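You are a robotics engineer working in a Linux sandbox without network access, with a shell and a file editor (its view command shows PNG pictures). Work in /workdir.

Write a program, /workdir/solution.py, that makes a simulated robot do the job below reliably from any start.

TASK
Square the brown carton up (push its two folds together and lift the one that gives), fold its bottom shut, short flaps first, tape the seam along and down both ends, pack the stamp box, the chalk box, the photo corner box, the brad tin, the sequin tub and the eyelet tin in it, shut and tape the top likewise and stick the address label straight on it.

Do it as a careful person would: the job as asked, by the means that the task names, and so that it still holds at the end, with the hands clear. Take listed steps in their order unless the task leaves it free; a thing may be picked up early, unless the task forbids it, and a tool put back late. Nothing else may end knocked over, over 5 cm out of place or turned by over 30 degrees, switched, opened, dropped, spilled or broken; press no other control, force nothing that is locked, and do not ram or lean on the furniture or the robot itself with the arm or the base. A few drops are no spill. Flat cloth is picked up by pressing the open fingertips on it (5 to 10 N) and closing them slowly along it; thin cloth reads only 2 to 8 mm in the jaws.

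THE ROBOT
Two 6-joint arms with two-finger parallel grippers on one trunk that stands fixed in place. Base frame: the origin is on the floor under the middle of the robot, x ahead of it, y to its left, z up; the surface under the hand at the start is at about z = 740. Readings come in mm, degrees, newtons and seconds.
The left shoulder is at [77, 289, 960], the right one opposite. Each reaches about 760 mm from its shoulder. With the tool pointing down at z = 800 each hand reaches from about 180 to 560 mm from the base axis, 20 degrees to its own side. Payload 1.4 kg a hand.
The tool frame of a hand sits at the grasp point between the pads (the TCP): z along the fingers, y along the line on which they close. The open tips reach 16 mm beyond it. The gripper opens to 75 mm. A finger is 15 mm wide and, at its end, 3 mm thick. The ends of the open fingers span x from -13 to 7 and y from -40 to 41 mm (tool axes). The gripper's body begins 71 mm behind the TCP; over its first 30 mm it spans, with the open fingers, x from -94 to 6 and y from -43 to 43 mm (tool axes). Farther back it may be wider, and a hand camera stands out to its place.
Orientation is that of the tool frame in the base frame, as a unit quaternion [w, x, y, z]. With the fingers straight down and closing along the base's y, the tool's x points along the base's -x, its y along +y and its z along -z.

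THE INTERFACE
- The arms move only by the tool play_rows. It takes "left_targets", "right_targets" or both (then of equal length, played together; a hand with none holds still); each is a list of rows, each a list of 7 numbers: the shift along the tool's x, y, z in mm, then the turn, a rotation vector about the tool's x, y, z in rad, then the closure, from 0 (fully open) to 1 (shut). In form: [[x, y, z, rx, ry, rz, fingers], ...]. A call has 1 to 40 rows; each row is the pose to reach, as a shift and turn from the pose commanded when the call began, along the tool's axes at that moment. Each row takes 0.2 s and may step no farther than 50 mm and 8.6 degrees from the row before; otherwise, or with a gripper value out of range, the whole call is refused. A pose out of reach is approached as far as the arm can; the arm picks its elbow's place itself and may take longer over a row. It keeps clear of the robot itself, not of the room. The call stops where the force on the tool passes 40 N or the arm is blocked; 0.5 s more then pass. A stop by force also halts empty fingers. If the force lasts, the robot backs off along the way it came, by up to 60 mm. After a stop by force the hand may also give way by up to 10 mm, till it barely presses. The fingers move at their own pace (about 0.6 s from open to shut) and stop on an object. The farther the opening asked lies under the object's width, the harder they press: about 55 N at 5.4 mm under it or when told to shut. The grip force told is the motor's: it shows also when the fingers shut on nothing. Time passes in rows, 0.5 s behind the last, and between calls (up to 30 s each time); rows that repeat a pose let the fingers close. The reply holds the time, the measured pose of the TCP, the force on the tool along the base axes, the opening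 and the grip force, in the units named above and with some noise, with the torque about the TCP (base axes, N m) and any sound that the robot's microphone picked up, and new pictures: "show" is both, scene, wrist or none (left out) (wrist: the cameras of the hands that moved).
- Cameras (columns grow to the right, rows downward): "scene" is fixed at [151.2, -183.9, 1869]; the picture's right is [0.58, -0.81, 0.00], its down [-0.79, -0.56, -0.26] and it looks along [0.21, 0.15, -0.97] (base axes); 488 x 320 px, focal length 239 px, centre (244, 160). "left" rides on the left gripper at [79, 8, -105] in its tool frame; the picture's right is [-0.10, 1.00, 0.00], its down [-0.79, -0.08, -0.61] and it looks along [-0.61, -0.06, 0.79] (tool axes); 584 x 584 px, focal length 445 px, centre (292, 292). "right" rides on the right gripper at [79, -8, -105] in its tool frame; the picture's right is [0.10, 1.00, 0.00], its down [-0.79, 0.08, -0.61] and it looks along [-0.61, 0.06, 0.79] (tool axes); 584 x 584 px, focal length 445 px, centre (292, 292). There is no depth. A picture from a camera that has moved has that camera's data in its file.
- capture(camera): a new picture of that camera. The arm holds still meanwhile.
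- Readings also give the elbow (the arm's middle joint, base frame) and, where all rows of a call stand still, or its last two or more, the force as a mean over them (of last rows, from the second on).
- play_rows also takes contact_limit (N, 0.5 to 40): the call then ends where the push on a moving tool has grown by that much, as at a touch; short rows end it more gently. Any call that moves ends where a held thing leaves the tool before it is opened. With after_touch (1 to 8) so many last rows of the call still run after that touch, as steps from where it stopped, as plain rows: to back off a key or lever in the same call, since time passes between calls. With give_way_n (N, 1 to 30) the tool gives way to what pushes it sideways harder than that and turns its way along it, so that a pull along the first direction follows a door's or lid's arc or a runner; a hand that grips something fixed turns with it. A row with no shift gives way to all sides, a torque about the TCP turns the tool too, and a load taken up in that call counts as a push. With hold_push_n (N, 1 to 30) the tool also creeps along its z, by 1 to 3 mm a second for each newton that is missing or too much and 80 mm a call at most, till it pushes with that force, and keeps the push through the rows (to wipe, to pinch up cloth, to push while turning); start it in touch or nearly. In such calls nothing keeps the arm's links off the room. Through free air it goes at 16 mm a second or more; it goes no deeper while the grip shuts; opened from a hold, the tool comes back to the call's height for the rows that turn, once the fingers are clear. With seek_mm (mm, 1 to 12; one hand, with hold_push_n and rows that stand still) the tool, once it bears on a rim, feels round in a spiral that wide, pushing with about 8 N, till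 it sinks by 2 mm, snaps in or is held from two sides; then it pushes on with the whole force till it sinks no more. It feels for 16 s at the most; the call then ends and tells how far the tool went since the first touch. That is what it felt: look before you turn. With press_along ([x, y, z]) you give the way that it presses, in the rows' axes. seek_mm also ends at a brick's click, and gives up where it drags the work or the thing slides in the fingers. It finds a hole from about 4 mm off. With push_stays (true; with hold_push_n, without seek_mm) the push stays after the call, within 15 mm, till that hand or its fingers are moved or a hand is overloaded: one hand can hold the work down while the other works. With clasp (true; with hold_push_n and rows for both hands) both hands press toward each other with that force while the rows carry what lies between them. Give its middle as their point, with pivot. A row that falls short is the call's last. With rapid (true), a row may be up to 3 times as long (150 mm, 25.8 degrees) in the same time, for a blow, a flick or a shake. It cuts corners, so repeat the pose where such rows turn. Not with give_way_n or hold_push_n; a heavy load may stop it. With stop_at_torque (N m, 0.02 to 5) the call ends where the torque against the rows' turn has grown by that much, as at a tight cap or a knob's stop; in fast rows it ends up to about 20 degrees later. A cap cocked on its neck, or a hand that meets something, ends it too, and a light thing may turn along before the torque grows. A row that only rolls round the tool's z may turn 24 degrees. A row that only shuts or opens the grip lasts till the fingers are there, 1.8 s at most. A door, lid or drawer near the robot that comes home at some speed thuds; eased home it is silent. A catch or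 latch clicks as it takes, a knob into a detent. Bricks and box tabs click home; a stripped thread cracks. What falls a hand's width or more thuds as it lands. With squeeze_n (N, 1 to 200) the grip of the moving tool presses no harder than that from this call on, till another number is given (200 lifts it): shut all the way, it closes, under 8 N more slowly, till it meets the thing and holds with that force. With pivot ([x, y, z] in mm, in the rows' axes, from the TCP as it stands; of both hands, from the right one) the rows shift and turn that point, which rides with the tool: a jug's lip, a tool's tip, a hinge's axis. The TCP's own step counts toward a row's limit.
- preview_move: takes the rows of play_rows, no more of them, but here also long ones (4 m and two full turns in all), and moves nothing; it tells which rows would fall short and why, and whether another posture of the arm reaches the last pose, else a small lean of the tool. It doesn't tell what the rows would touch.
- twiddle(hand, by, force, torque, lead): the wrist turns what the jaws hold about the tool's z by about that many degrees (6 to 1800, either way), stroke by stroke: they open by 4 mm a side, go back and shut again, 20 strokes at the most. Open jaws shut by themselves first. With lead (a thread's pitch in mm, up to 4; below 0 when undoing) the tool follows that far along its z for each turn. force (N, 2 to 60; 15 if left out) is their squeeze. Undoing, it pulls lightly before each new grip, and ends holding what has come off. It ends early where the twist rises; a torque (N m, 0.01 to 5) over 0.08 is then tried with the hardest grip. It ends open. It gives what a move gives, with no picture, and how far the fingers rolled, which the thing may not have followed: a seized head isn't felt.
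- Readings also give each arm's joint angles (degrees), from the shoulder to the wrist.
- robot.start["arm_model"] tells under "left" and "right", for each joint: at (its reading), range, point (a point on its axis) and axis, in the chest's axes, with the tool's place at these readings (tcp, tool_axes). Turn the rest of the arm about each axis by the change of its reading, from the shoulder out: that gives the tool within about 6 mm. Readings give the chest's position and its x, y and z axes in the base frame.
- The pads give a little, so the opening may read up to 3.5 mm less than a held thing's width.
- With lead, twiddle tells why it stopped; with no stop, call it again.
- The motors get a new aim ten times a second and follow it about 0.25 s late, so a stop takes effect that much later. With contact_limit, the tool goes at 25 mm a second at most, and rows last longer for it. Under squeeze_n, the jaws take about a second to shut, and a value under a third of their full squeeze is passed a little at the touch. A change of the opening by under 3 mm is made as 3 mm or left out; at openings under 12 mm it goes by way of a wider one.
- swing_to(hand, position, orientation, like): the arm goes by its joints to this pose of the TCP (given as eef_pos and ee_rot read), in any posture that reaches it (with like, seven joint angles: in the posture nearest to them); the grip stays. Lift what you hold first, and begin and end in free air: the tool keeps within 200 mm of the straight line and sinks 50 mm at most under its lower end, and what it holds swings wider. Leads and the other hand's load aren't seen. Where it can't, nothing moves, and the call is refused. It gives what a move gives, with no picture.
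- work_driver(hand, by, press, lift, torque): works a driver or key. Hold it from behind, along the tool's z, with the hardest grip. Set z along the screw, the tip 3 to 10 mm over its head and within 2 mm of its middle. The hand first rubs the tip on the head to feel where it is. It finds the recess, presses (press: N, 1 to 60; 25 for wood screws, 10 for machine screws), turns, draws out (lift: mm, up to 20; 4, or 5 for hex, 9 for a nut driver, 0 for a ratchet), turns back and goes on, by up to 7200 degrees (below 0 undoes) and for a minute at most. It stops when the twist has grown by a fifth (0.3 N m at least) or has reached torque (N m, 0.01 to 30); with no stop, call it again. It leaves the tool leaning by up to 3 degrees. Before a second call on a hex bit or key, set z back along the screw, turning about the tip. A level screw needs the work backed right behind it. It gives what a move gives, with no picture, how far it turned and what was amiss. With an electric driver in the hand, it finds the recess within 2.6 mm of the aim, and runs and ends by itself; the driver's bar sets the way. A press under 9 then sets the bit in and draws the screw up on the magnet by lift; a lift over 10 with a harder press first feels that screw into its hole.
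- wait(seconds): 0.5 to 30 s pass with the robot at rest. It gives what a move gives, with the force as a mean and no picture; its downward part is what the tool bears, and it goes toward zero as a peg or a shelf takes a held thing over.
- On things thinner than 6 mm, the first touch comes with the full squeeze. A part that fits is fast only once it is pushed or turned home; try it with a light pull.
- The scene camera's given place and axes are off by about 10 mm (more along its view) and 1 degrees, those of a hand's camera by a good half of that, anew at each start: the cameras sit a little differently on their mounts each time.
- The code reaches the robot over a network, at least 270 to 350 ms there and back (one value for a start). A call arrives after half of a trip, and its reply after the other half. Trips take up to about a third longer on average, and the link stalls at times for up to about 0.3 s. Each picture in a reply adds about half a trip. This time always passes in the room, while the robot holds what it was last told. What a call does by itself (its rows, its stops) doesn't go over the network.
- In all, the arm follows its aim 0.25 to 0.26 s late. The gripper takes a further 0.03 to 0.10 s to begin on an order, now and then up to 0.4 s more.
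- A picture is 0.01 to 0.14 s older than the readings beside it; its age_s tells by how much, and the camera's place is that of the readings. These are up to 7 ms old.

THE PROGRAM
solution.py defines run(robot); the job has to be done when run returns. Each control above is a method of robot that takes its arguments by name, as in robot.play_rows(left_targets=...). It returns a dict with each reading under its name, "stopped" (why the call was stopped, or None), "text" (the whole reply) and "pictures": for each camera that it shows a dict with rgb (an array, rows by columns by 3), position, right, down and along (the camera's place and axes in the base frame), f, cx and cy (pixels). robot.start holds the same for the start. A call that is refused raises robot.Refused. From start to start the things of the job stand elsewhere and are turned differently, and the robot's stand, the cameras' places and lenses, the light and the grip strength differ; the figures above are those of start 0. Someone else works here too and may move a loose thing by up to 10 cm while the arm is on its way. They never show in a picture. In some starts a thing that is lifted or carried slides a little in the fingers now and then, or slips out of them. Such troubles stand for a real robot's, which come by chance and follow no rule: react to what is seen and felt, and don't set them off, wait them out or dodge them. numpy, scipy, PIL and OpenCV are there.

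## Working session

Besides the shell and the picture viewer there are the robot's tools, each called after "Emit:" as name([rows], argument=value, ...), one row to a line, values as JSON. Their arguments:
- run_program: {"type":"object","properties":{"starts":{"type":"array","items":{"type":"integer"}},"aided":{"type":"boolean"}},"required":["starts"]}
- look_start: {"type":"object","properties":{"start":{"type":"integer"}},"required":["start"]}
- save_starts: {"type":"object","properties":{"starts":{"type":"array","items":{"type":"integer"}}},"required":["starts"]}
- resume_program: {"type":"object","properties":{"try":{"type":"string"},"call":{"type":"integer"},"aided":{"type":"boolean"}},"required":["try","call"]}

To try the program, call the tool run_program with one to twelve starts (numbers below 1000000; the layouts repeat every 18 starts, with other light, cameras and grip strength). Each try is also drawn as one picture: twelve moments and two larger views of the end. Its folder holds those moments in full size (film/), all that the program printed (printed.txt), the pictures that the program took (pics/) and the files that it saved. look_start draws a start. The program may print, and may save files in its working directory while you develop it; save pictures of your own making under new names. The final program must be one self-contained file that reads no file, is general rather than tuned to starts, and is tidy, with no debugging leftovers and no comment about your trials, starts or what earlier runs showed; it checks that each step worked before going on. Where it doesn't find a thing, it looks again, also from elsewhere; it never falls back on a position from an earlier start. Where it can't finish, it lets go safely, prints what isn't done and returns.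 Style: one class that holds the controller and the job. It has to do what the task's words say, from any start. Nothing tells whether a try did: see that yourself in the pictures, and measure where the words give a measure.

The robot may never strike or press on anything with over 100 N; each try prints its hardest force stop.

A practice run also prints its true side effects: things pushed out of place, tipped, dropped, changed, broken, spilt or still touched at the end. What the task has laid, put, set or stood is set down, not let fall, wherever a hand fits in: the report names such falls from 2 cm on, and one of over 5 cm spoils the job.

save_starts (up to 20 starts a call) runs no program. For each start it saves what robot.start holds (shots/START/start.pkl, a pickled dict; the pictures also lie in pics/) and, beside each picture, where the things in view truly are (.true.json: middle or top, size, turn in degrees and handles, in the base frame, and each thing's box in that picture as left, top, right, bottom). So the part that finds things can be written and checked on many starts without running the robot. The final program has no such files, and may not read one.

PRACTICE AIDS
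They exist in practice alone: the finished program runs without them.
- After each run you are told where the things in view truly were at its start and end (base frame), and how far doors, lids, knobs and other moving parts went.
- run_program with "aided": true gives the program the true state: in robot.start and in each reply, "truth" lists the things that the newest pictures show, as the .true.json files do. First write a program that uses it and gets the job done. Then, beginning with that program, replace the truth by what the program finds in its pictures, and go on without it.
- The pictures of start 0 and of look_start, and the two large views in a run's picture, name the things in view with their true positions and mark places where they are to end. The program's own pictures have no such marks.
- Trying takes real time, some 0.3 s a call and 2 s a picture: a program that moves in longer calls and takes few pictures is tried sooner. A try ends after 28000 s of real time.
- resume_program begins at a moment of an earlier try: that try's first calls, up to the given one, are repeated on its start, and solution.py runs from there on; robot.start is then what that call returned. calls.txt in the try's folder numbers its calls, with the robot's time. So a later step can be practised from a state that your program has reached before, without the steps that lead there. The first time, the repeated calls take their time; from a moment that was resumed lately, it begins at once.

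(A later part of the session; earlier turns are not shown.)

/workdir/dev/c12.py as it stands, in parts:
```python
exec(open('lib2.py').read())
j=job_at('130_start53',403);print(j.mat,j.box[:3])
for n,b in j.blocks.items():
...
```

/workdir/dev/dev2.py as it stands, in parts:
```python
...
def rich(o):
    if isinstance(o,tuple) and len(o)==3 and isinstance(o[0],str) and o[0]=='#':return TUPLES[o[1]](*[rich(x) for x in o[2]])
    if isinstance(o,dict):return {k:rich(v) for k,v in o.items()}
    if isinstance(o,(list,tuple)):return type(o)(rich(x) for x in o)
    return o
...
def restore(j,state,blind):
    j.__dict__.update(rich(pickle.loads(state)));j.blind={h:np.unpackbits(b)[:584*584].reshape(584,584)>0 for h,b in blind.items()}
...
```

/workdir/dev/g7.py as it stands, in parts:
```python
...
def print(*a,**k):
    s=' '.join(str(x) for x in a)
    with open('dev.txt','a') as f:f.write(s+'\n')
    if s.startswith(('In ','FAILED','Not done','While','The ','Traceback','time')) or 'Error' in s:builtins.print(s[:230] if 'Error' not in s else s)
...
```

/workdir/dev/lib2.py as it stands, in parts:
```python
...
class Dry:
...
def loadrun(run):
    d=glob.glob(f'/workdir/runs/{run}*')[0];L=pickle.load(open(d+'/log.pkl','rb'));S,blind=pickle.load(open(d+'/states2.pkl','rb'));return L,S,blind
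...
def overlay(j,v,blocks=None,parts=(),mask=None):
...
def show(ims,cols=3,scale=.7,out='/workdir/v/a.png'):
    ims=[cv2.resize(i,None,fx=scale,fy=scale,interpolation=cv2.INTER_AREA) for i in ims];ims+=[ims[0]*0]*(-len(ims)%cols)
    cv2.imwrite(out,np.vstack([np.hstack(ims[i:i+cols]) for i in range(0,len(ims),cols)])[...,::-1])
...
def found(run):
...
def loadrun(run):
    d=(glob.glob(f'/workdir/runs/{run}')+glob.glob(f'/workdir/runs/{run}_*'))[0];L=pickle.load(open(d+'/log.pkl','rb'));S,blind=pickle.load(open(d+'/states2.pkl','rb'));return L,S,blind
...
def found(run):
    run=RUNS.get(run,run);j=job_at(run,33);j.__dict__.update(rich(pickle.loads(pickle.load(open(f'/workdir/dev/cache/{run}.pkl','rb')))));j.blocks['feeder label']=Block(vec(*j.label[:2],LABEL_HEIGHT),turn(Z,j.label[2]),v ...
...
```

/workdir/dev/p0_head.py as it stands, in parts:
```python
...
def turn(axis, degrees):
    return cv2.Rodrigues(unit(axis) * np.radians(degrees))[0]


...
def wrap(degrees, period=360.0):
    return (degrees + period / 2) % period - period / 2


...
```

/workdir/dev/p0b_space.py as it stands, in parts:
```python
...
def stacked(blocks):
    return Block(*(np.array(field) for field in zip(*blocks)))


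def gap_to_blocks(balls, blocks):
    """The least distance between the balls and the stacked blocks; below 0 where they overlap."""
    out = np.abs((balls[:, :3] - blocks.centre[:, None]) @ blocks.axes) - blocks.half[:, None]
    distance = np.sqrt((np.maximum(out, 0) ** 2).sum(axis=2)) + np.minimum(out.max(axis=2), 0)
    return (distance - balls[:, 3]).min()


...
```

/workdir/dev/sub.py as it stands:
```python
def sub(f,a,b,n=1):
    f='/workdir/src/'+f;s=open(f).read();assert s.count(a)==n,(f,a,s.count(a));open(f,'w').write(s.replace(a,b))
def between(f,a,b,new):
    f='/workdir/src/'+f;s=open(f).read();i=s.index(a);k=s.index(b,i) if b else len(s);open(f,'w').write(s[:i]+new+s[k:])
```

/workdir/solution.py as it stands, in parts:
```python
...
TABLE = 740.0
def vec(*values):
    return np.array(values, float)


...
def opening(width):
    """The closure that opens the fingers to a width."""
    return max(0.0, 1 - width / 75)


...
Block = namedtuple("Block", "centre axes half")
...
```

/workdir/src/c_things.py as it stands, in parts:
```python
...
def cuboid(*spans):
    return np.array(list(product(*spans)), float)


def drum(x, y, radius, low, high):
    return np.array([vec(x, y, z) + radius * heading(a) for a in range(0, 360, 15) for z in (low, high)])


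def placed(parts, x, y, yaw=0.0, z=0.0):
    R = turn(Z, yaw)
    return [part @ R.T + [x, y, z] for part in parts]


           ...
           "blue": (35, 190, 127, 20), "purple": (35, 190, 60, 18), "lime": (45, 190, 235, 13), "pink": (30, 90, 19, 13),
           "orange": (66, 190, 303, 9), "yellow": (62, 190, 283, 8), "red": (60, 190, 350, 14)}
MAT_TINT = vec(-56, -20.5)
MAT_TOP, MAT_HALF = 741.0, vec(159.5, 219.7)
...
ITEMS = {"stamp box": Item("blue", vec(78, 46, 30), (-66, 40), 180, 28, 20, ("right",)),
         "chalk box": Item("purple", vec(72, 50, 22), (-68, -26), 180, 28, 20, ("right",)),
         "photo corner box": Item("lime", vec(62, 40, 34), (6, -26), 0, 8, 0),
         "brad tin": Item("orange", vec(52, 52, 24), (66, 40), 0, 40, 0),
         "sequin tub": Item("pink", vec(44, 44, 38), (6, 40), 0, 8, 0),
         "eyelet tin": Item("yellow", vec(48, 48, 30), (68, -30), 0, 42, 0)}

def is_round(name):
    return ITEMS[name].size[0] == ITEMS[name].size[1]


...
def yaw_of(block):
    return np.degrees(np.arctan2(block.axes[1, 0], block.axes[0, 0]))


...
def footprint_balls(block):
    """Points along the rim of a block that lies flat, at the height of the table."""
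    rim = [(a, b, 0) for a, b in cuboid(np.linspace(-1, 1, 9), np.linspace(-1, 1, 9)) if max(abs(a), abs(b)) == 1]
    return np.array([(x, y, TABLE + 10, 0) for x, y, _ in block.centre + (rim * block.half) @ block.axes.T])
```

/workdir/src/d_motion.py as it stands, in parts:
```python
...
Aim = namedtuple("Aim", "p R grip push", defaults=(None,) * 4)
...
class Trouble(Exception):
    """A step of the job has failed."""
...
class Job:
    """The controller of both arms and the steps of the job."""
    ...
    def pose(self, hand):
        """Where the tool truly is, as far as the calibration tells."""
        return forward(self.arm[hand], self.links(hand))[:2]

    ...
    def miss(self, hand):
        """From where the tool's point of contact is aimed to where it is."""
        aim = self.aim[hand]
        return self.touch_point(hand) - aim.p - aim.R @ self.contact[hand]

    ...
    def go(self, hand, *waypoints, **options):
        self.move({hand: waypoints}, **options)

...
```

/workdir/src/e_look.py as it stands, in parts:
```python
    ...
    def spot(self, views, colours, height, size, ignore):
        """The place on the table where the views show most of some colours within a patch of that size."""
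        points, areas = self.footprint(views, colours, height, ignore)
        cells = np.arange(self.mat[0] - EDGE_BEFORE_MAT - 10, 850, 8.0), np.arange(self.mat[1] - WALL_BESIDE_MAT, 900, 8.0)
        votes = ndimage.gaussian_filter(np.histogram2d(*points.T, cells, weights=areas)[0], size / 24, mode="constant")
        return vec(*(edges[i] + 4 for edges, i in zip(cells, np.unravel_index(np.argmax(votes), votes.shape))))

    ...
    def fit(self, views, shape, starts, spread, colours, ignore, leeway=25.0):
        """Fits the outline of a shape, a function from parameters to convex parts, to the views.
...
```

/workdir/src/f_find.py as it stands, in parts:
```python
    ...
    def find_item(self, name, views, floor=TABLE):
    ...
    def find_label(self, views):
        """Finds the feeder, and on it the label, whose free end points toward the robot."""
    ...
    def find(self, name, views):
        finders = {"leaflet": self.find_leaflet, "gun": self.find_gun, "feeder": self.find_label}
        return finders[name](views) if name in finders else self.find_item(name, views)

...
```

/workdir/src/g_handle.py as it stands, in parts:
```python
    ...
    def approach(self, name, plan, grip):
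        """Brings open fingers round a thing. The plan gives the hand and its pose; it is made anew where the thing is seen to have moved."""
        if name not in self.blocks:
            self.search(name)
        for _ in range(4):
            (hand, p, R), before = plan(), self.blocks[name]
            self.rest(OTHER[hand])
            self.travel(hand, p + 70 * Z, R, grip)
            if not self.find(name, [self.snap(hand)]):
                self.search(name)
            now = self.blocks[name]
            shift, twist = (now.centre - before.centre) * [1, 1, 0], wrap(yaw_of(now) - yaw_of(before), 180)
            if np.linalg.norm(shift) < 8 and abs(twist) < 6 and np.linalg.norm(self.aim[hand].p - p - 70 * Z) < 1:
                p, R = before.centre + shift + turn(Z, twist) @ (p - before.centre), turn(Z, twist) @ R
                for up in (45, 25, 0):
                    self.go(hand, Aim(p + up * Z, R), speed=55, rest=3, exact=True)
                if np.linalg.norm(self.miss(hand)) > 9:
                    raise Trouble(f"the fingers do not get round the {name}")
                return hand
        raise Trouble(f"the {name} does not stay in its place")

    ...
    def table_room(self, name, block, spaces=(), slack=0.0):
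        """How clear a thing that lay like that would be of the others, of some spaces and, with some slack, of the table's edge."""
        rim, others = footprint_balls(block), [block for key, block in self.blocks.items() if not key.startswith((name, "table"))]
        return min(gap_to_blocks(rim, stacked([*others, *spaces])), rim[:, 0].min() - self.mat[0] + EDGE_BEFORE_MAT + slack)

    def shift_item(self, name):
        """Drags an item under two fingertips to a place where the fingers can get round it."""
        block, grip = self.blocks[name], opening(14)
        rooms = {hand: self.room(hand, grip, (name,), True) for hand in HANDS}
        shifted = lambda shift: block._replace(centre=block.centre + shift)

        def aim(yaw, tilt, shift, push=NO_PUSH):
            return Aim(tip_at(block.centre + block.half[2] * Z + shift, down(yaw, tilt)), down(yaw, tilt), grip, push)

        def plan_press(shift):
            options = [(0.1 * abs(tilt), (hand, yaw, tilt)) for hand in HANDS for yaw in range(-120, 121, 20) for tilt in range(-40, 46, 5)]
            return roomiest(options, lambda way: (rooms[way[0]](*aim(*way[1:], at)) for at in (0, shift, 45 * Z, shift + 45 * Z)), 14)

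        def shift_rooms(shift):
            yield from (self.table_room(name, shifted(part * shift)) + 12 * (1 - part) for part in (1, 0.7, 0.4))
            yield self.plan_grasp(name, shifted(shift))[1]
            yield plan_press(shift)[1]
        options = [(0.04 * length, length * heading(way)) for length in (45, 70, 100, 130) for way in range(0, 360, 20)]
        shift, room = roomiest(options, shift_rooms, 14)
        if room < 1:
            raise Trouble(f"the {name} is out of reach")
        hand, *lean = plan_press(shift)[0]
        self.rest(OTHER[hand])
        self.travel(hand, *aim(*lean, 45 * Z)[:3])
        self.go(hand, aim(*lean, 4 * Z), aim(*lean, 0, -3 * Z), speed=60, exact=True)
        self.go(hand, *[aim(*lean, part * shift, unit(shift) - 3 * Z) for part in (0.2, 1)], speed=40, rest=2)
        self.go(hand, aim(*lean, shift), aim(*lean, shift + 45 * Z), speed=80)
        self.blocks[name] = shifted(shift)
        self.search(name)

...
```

View /workdir/v/a.png

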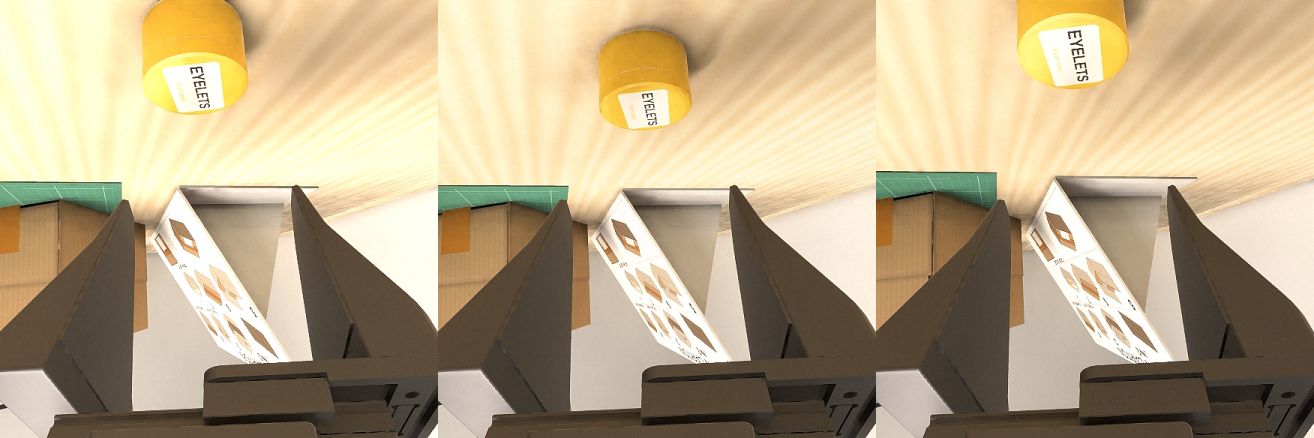

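```bash
cd /workdir; sed -n '1,/    def find(/p' src/f_find.py; sed -n '/    def unhidden/,/    def survey/p' src/e_look.py
```

```text
    # ---------------------------------------------------------- finding things

    def find_leaflet(self, views):
        face = lambda place: [corners(leaflet_block(*place))[:4]]
        place, quality = self.fit(views, face, [(self.mat[0] + 280, self.mat[1], 0)], (35, 45, 7), ["paper"], ("leaflet",))
        self.blocks["leaflet"] = leaflet_block(*place)
        return quality > 0.5

    def find_gun(self, views):
        """Finds the gun about where it was, or, given several views, by the red hub of its roll."""
        colours, ignore = ["red"], ("gun",)
        searches = [([gun_place(self.blocks["gun"])], (8, 8, 4), 60)] if "gun" in self.blocks else []
        if len(views) > 1:
            roll = vec(*self.spot(views, colours, GUN_HEIGHT + 25, 75, ignore), 0)
            searches.append(([(*(roll - turn(Z, yaw) @ ROLL)[:2], yaw) for yaw in range(0, 360, 45)], (20, 20, 10), 260))
        for starts, spread, leeway in searches:
            place, quality = self.fit(views, lambda at: placed(GUN_PARTS, *at, GUN_HEIGHT), starts, spread, colours, ignore, leeway)
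            if quality > 0.5:
                self.blocks["gun"] = gun_block(*place)
                return True
        return False

    def find_item(self, name, views, floor=TABLE):
        colour, size = ITEMS[name][:2]
        x, y = self.spot(views, [colour], floor + size[2] / 2, size[0], (name,))
        if is_round(name):
            solid, starts, spread = drum(0, 0, size[0] / 2, 0, size[2]), [(x, y)], (12, 12)
        else:
            solid, starts, spread = cuboid(*np.outer(size[:2], (-0.5, 0.5)), (0, size[2])), [(x, y, a) for a in (0, 60, 120)], (12, 12, 20)
        place, quality = self.fit(views, lambda at: placed([solid], *at, z=floor), starts, spread, [colour], (name,))
        if quality > 0.55:
            self.blocks[name] = Block(vec(*place[:2], floor + size[2] / 2), turn(Z, 0 if is_round(name) else place[2]), size / 2)
        return quality > 0.55

    def find_label(self, views):
        """Finds the feeder, and on it the label, whose free end points toward the robot."""
        ignore = ("feeder",)
        x, y = self.spot(views, ["slate"], TABLE + 45, 120, ignore)
        solid = cuboid(*np.outer(FEEDER_HALF[:2], (-1, 1)), (TABLE, LABEL_HEIGHT))
        (x, y, yaw), quality = self.fit(views, lambda at: placed([solid], *at), [(x, y, 0), (x, y, 45)], (20, 20, 15), ["slate"], ignore)
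        if quality < 0.5:
            return False
        yaw = wrap(yaw, 90)
        self.blocks["feeder"] = Block(vec(x, y, TABLE + FEEDER_HALF[2]), turn(Z, yaw), FEEDER_HALF)
        sheet = cuboid(*np.outer(LABEL_HALF, (-1, 1)), (LABEL_HEIGHT,))
        start = vec(*(vec(x, y, 0) - FEEDER_BEHIND_LABEL * heading(yaw))[:2], yaw)
        place, quality = self.fit(views, lambda at: placed([sheet], *at), [start], (4, 4, 3), ["paper"], ignore, 8)
        self.label = place if quality > 0.5 else None
        self.blocks["feeder label"] = Block(vec(*place[:2], LABEL_HEIGHT), turn(Z, place[2]), vec(*LABEL_HALF, 0) + 4)
        return quality > 0.5

    def find(self, name, views):
    def unhidden(self, view, rays, ignore):
        """Which rays of a view meet neither the robot nor a known thing other than those to ignore."""
        eye = self.camera(view)[0]
        blocks = [b for name, b in self.blocks.items() if not name.startswith(ignore + ("table", "wall"))] + ROBOT_BLOCKS[:1]
        balls = view.other[:, :3] - eye
        distance = np.linalg.norm(balls, axis=1)
        past_arm = rays @ balls.T < np.sqrt(np.maximum(distance ** 2 - (view.other[:, 3] + 8) ** 2, 0))
        return (outside(rays, eye, [corners(block) for block in blocks]) > 0.004) & (past_arm.all(axis=1) | ("arm" in ignore))

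    def footprint(self, views, colours, height, ignore):
        """Where the pixels of some colours lie if they are at a height, and the area that each stands for."""
        points, areas = [], []
        for view in views:
            eye, axes = self.camera(view)
            pixels = np.argwhere((self.mask(view, colours) & ~self.blind[view.hand])[::3, ::3])[:, ::-1] * 3.0
            rays = rays_of(view, pixels) @ axes.T
            rays = rays[(rays[:, 2] < -0.3) & self.unhidden(view, rays, ignore)]
            distance = (height - eye[2]) / rays[:, 2]
            points.append((eye + rays * distance[:, None])[:, :2])
            areas.append((3 * distance / view.lens[0]) ** 2)
        return np.vstack(points), np.concatenate(areas)

    def spot(self, views, colours, height, size, ignore):
        """The place on the table where the views show most of some colours within a patch of that size."""
        points, areas = self.footprint(views, colours, height, ignore)
        cells = np.arange(self.mat[0] - EDGE_BEFORE_MAT - 10, 850, 8.0), np.arange(self.mat[1] - WALL_BESIDE_MAT, 900, 8.0)
        votes = ndimage.gaussian_filter(np.histogram2d(*points.T, cells, weights=areas)[0], size / 24, mode="constant")
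        return vec(*(edges[i] + 4 for edges, i in zip(cells, np.unravel_index(np.argmax(votes), votes.shape))))

    def evidence(self, view, parts, leeway, colours, ignore):
        """Rays round some parts with how much each speaks for the thing, and rays along the border of its colours.

        Paper is judged only against the table, since the room behind it is white too.
        """
        eye, axes = self.camera(view)
        mask = ndimage.binary_opening(ndimage.binary_closing(self.mask(view, colours), iterations=2))
        grid = np.argwhere(~self.blind[view.hand][::3, ::3])[:, ::-1] * 3
        slack = leeway / np.linalg.norm(np.vstack(parts).mean(axis=0) - eye)

        def nearby(pixels):
            rays = rays_of(view, pixels) @ axes.T
            keep = outside(rays, eye, [np.vstack(parts)]) < slack
            if "paper" in colours:
                keep &= rays[:, 2] * (self.mat[0] + EDGE_BEYOND_MAT - eye[0]) < rays[:, 0] * (TABLE - eye[2])
            keep[keep] = self.unhidden(view, rays[keep], ignore)
            return pixels[keep], rays[keep]
        pixels, rays = nearby(grid)
        some = self.random.permutation(len(rays))[:2000]
        u, v = pixels[some].T
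        bare = self.mask(view, [name for name in ("wood", "mat") if name not in colours])
        votes = np.where(mask[v, u], 1, np.where(bare[v, u], -1, np.where(self.mask(view, ["glare"])[v, u], 0, -0.2)))
        edge = nearby(border(view.rgb, mask, ~self.blind[view.hand], 1500, self.random)[0])[1][:300]
        return eye, rays[some], votes * np.sqrt(len(rays) / max(len(some), 1)), edge

    def fit(self, views, shape, starts, spread, colours, ignore, leeway=25.0):
        """Fits the outline of a shape, a function from parameters to convex parts, to the views.

        Gives the parameters, and how well the outline and the colours agree, from 0 to 1.
        """
        seen = [self.evidence(view, shape(starts[0]), leeway + 2 * spread[0], colours, ignore) for view in views]
        seen = sorted(seen, key=lambda sight: -np.maximum(sight[2], 0).sum())[:5]

        def overlap(x):
            parts, strangeness = shape(x), (((x - np.array(starts)) / spread) ** 2).sum(axis=1).min()
            return sum(votes @ np.clip(0.5 - 100 * outside(rays, eye, parts), 0, 1) for eye, rays, votes, _ in seen) - strangeness

        def misses(x):
            parts = shape(x)
            return np.concatenate([445 * outside(edge, eye, parts) for eye, _, _, edge in seen])
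        best = best_climb(overlap, starts, spread, self.random, 4 + 2 * len(spread), 25)[0]
        best = settle(misses, best, np.array(spread) / 10, (4, 3, 2, 1.5, 1.5))
        beyond = np.concatenate([outside(rays, eye, shape(best)) * np.linalg.norm(shape(best)[0][0] - eye) for eye, rays, _, _ in seen])
        votes = np.concatenate([sight[2] for sight in seen])
        right, wrong = votes[(votes > 0) & (beyond < 1)], votes[np.where(votes > 0, (beyond > 1) & (beyond < leeway), beyond < -1)]
        return best, right.sum() / (right.sum() + np.abs(wrong).sum() + 20)

    # ------------------------------------------------------------- calibration

    def survey(self):
```

```bash
cd /workdir/dev; export OMP_NUM_THREADS=1; grep -n "def border" -A22 ../src/b_sight.py; grep -n "self.blind\[hand\]" ../src/*.py; cat > c13.py <<'E'
exec(open('lib2.py').read())
run='130_start53';L,S,blind=loadrun(run)
for n,v,st,T in L['views']:
    if n in(627,629,631,633):
        j=Job(Dry(dict(L['log'][0][2])));restore(j,st,blind);v=rich(v);print(j.blind['left'][:6,200:205].sum(1),end=' ');print(j.find('eyelet tin',[v]),j.blocks['eyelet tin'].centre,end=' ')
        b=j.blind['left'];b[:4]=b[-4:]=b[:,:4]=b[:,-4:]=True;print(j.find('eyelet tin',[v]),j.blocks['eyelet tin'].centre)
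E
python3 c13.py
```

```text
38:def border(rgb, mask, clear, count, random):
39-    """Pixels on a mask's border, each moved to where the colour changes fastest, and the ways out of the mask there."""
40-    v, u = np.nonzero(mask & ~ndimage.binary_erosion(mask) & ndimage.binary_erosion(clear, iterations=5))
41-    some = random.permutation(len(u))[:count]
42-    u, v = u[some], v[some]
43-    soft = cv2.GaussianBlur(mask.astype(np.float32), (0, 0), 2.5)
44-    normals = np.column_stack([soft[v, u - 1] - soft[v, u + 1], soft[v - 1, u] - soft[v + 1, u]])
45-    normals /= np.linalg.norm(normals, axis=1)[:, None] + 1e-9
46-    steps = np.arange(-3, 4.6, 0.5)
47-    line = [v[:, None] + steps * normals[:, 1:], u[:, None] + steps * normals[:, :1]]
48-    smooth = cv2.GaussianBlur(rgb.astype(np.float32), (0, 0), 0.9)
49-    colours = np.stack([ndimage.map_coordinates(smooth[..., c], line, order=1) for c in range(3)])
50-    change = np.linalg.norm(colours[..., 2:] - colours[..., :-2], axis=0)
51-    weight = np.maximum(change - 0.6 * change.max(axis=1, keepdims=True), 1e-9)
52-    return np.column_stack([u, v]) + (weight @ steps[1:-1] / weight.sum(axis=1))[:, None] * normals, normals
53-
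54-
55-def rectangle_round(points, size):
56-    """The middle and the yaw, within 45 degrees of the base's axes, of a rectangle of about a size round most of the points."""
57-    if len(points) < 100:
58-        raise Trouble("the mat or the carton on it is not in sight")
59-    spans = {yaw: np.percentile(points @ turn(Z, yaw)[:2, :2], [2, 98], axis=0) for yaw in range(-44, 45, 2)}
60-    yaw = min(spans, key=lambda yaw: np.linalg.norm(np.ptp(spans[yaw], axis=0) - 0.95 * size))
../src/e_look.py:172:        self.blind[hand] = ndimage.binary_dilation(gripper, iterations=3)
[0 0 0 0 0 0] True [504.8 465.9 755. ] True [502.8 470.5 755. ]
[0 0 0 0 0 0] True [516.1 441.2 755. ] True [516.1 441.3 755. ]
[0 0 0 0 0 0] True [506.9 481.2 755. ] True [514.  446.7 755. ]
[0 0 0 0 0 0] True [516.5 440.  755. ] True [516.5 440.  755. ]
```

```bash
cd /workdir/dev; export OMP_NUM_THREADS=1; cat > c13.py <<'E'
exec(open('lib2.py').read())
run='130_start53';L,S,blind=loadrun(run);ims=[]
for n,v,st,T in L['views']:
    if n in(627,629,631):
        j=Job(Dry(dict(L['log'][0][2])));restore(j,st,blind);v=rich(v);name='eyelet tin'
        print(j.spot([v],['yellow'],755,48,(name,)));solid=drum(0,0,24,0,30)
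        for s in([j.spot([v],['yellow'],755,48,(name,))],[(516,443)]):
            r=j.fit([v],lambda at:placed([solid],*at,z=740),s,(12,12),['yellow'],(name,));print('  ',r)
        j.find(name,[v]);ims.append(overlay(j,v,{'g':j.blocks['gun']},placed([solid],*j.blocks[name].centre[:2],z=740)+placed([solid],516,443,z=740),['yellow'])[:250,100:400])
show(ims,3,1.2)
E
python3 c13.py
```

```text
[510.1 462.7]
   (array([504.8, 465.9]), np.float64(0.764102308355891))
   (array([515., 443.]), np.float64(0.8445486009452993))
[510.1 454.7]
   (array([516.1, 441.2]), np.float64(0.8730291720500505))
   (array([516.2, 441.3]), np.float64(0.897494012183416))
[510.1 454.7]
   (array([506.9, 481.2]), np.float64(0.5827099400377271))
   (array([514. , 446.7]), np.float64(0.6646766652499225))
```

View /workdir/v/a.png

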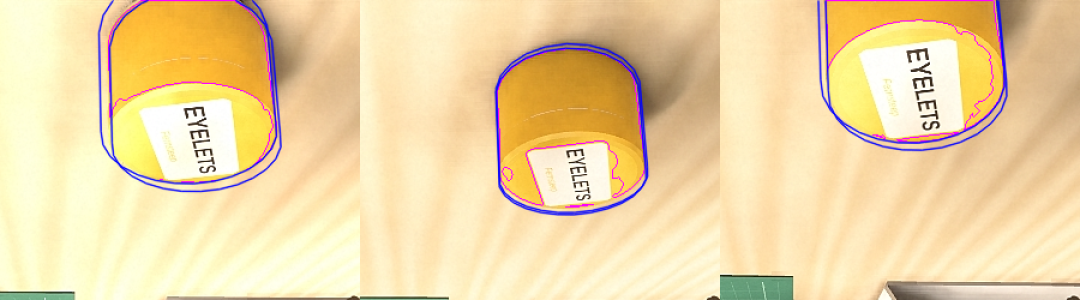

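```bash
cd /workdir/dev; export OMP_NUM_THREADS=1; cat > c14.py <<'E'
exec(open('lib2.py').read())
E=[]
for run in sys.argv[1:]:
    L,S,blind=loadrun(run)
    for n,v,st,T in L['views'][16:]:
        j=Job(Dry(dict(L['log'][0][2])));restore(j,st,blind);v=rich(v)
        if j.held[v.hand].name:continue
        for t in T or []:
            nm=t['name']
            if nm in ITEMS and nm in j.blocks and abs(t['centre'][2]-TABLE-ITEMS[nm].size[2]/2)<2 and np.linalg.norm(j.pose(v.hand)[0]-t['centre'])<110:
                ok=j.find(nm,[v]);e=j.blocks[nm].centre[:2]-t['centre'][:2];a=0 if is_round(nm) else wrap(yaw_of(j.blocks[nm])-t['yaw'],180)
                E.append(np.linalg.norm(e))
                if not ok or E[-1]>5 or abs(a)>5:print(run[9:],n,nm,ok,e,round(a))
print(len(E),np.percentile(E,[50,90,100]))
E
R=$(cd ../runs; ls -d 130_start* 123_start1*); python3 c14.py $R > c14a.txt & sleep 3
python3 - <<'E'
from sub import *
between('f_find.py','    def find_item(','    def find_label(','''    def find_item(self, name, views):
        """Finds an item where most of its colour is seen, or about where it was."""
        colour, size = ITEMS[name][:2]
        places = [self.spot(views, [colour], TABLE + size[2] / 2, size[0], (name,))] + ([self.blocks[name].centre[:2]] if name in self.blocks else [])
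        if is_round(name):
            solid, yaws, spread = drum(0, 0, size[0] / 2, 0, size[2]), [()], (12, 12)
        else:
            solid, yaws, spread = cuboid(*np.outer(size[:2], (-0.5, 0.5)), (0, size[2])), [(0,), (60,), (120,)], (12, 12, 20)
        fits = [self.fit(views, lambda at: placed([solid], *at, z=TABLE), [(*place, *yaw) for yaw in yaws], spread, [colour], (name,)) for place in places]
        place, quality = max(fits, key=lambda found: found[1])
        if quality > 0.55:
            self.blocks[name] = Block(vec(*place[:2], TABLE + size[2] / 2), turn(Z, 0 if is_round(name) else place[2]), size / 2)
        return quality > 0.55

''')
sub('c_things.py','"yellow": (62, 190, 283, 8)','"yellow": (62, 190, 280, 11)')
sub('g_handle.py','''                for up in (45, 25, 0):
                    self.go(hand, Aim(p + up * Z, R), speed=55, rest=3, exact=True)
                if np.linalg.norm(self.miss(hand)) > 9:
                    raise Trouble(f"the fingers do not get round the {name}")
                return hand
''','''                for up in (45, 25, 0, 0):
                    self.go(hand, Aim(p + up * Z, R), speed=55, rest=3, exact=True)
                    if up == 0 and np.linalg.norm(self.miss(hand)) < 7:
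                        return hand
                raise Trouble(f"the fingers do not get round the {name}")
''')
sub('g_handle.py','''        def shift_rooms(shift):
            yield from (self.table_room(name, shifted(part * shift)) + 12 * (1 - part) for part in (1, 0.7, 0.4))''','''        def shift_rooms(shift):
            yield from (self.table_room(name, shifted(part * shift), steps) + 12 * (1 - part) for part in (1, 0.7, 0.4))''')
sub('g_handle.py','''        """Drags an item under two fingertips to a place where the fingers can get round it."""
        block, grip = self.blocks[name], opening(14)
''','''        """Drags an item under two fingertips to a place where the fingers can get round it; it would catch on the mat's edge."""
        block, grip = self.blocks[name], opening(14)
        mat = Block(vec(*self.mat[:2], TABLE), turn(Z, self.mat[2]), vec(*MAT_HALF - 8, 50))
        steps = [mat] if gap_to_blocks(footprint_balls(block), stacked([mat])) > 0 else []
''')
E
grep -n "find_item(" ../src/*.py; python3 c14.py $R > c14b.txt; wait; cat c14a.txt; echo; cat c14b.txt
```

```text
../src/f_find.py:24:    def find_item(self, name, views):
../src/f_find.py:57:        return finders[name](views) if name in finders else self.find_item(name, views)
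Traceback (most recent call last):
  File "/workdir/dev/c14.py", line 14, in <module>
    print(len(E),np.percentile(E,[50,90,100]))
                 ~~~~~~~~~~~~~^^^^^^^^^^^^^^^
IndexError: index -1 is out of bounds for axis 0 with size 0
Traceback (most recent call last):
  File "/workdir/dev/c14.py", line 14, in <module>
    print(len(E),np.percentile(E,[50,90,100]))
                 ~~~~~~~~~~~~~^^^^^^^^^^^^^^^
IndexError: index -1 is out of bounds for axis 0 with size 0
```

```bash
cd /workdir; ls src dev | head -120; wc -l src/*.py; cat dev/c14.py; cat dev/mk2.sh
```

```text
dev:
ag.py
ag2.py
ag3.py
allT.pkl
an1.py
an10.py
an11.py
an2.py
an3.py
an4.py
an5.py
an6.py
an7.py
an8.py
an9.py
ba1.py
ba10.pkl
ba2.py
ba28.pkl
ba3.py
ba46.pkl
bl.py
bl2.py
bot0.py
c1.py
c1.txt
c10.py
c11.py
c12.py
c13.py
c14.py
c14a.txt
c14b.txt
c2.py
c3.py
c4.py
c5.py
c6.py
c7.py
c8.py
c9.py
cache
dev2.py
devlog.py
e1.py
e10.py
e11.py
e12.py
e13.py
e14.py
e15.py
e16.py
e17.py
e18.py
e19.py
e2.py
e20.py
e21.py
e22.py
e23.py
e24.py
e25.py
e26.py
e27.py
e28.py
e29.py
e3.py
e30.py
e31.py
e32.py
e33.py
e34.py
e35.py
e36.py
e37.py
e38.py
e39.py
e4.py
e40.py
e41.py
e5.py
e6.py
e7.py
e8.py
e9.py
film.py
g1.py
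g2.py
g3.py
g4.py
g5.py
g6.py
g7.py
g8.py
gs.py
hm.py
k1.py
k2.py
k3.py
k4.py
k5.py
k6.py
kin.py
lagrows.pkl
lg.py
lib.py
lib0.py
lib2.py
mask_left.npy
mask_right.npy
mk.sh
mk2.sh
oo.py
ov.py
p0_head.py
p0b_space.py
p0c_sight.py
p0d_things.py
p1_motion.py
   317 src/a_geometry.py
    77 src/b_sight.py
   147 src/c_things.py
   303 src/d_motion.py
   224 src/e_look.py
   115 src/f_find.py
   257 src/g_handle.py
   156 src/h_carton.py
   163 src/i_flaps.py
   208 src/j_tape.py
    51 src/k_pack.py
    96 src/l_label.py
    79 src/y_job.py
     4 src/z_run.py
  2197 total
exec(open('lib2.py').read())
E=[]
for run in sys.argv[1:]:
    L,S,blind=loadrun(run)
    for n,v,st,T in L['views'][16:]:
        j=Job(Dry(dict(L['log'][0][2])));restore(j,st,blind);v=rich(v)
        if j.held[v.hand].name:continue
        for t in T or []:
            nm=t['name']
            if nm in ITEMS and nm in j.blocks and abs(t['centre'][2]-TABLE-ITEMS[nm].size[2]/2)<2 and np.linalg.norm(j.pose(v.hand)[0]-t['centre'])<110:
                ok=j.find(nm,[v]);e=j.blocks[nm].centre[:2]-t['centre'][:2];a=0 if is_round(nm) else wrap(yaw_of(j.blocks[nm])-t['yaw'],180)
                E.append(np.linalg.norm(e))
                if not ok or E[-1]>5 or abs(a)>5:print(run[9:],n,nm,ok,e,round(a))
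print(len(E),np.percentile(E,[50,90,100]))
#!/bin/bash
cd /workdir/dev; cat ../src/[a-y]_*.py dev2.py "$@" > /workdir/solution.py; python3 -m py_compile /workdir/solution.py
```

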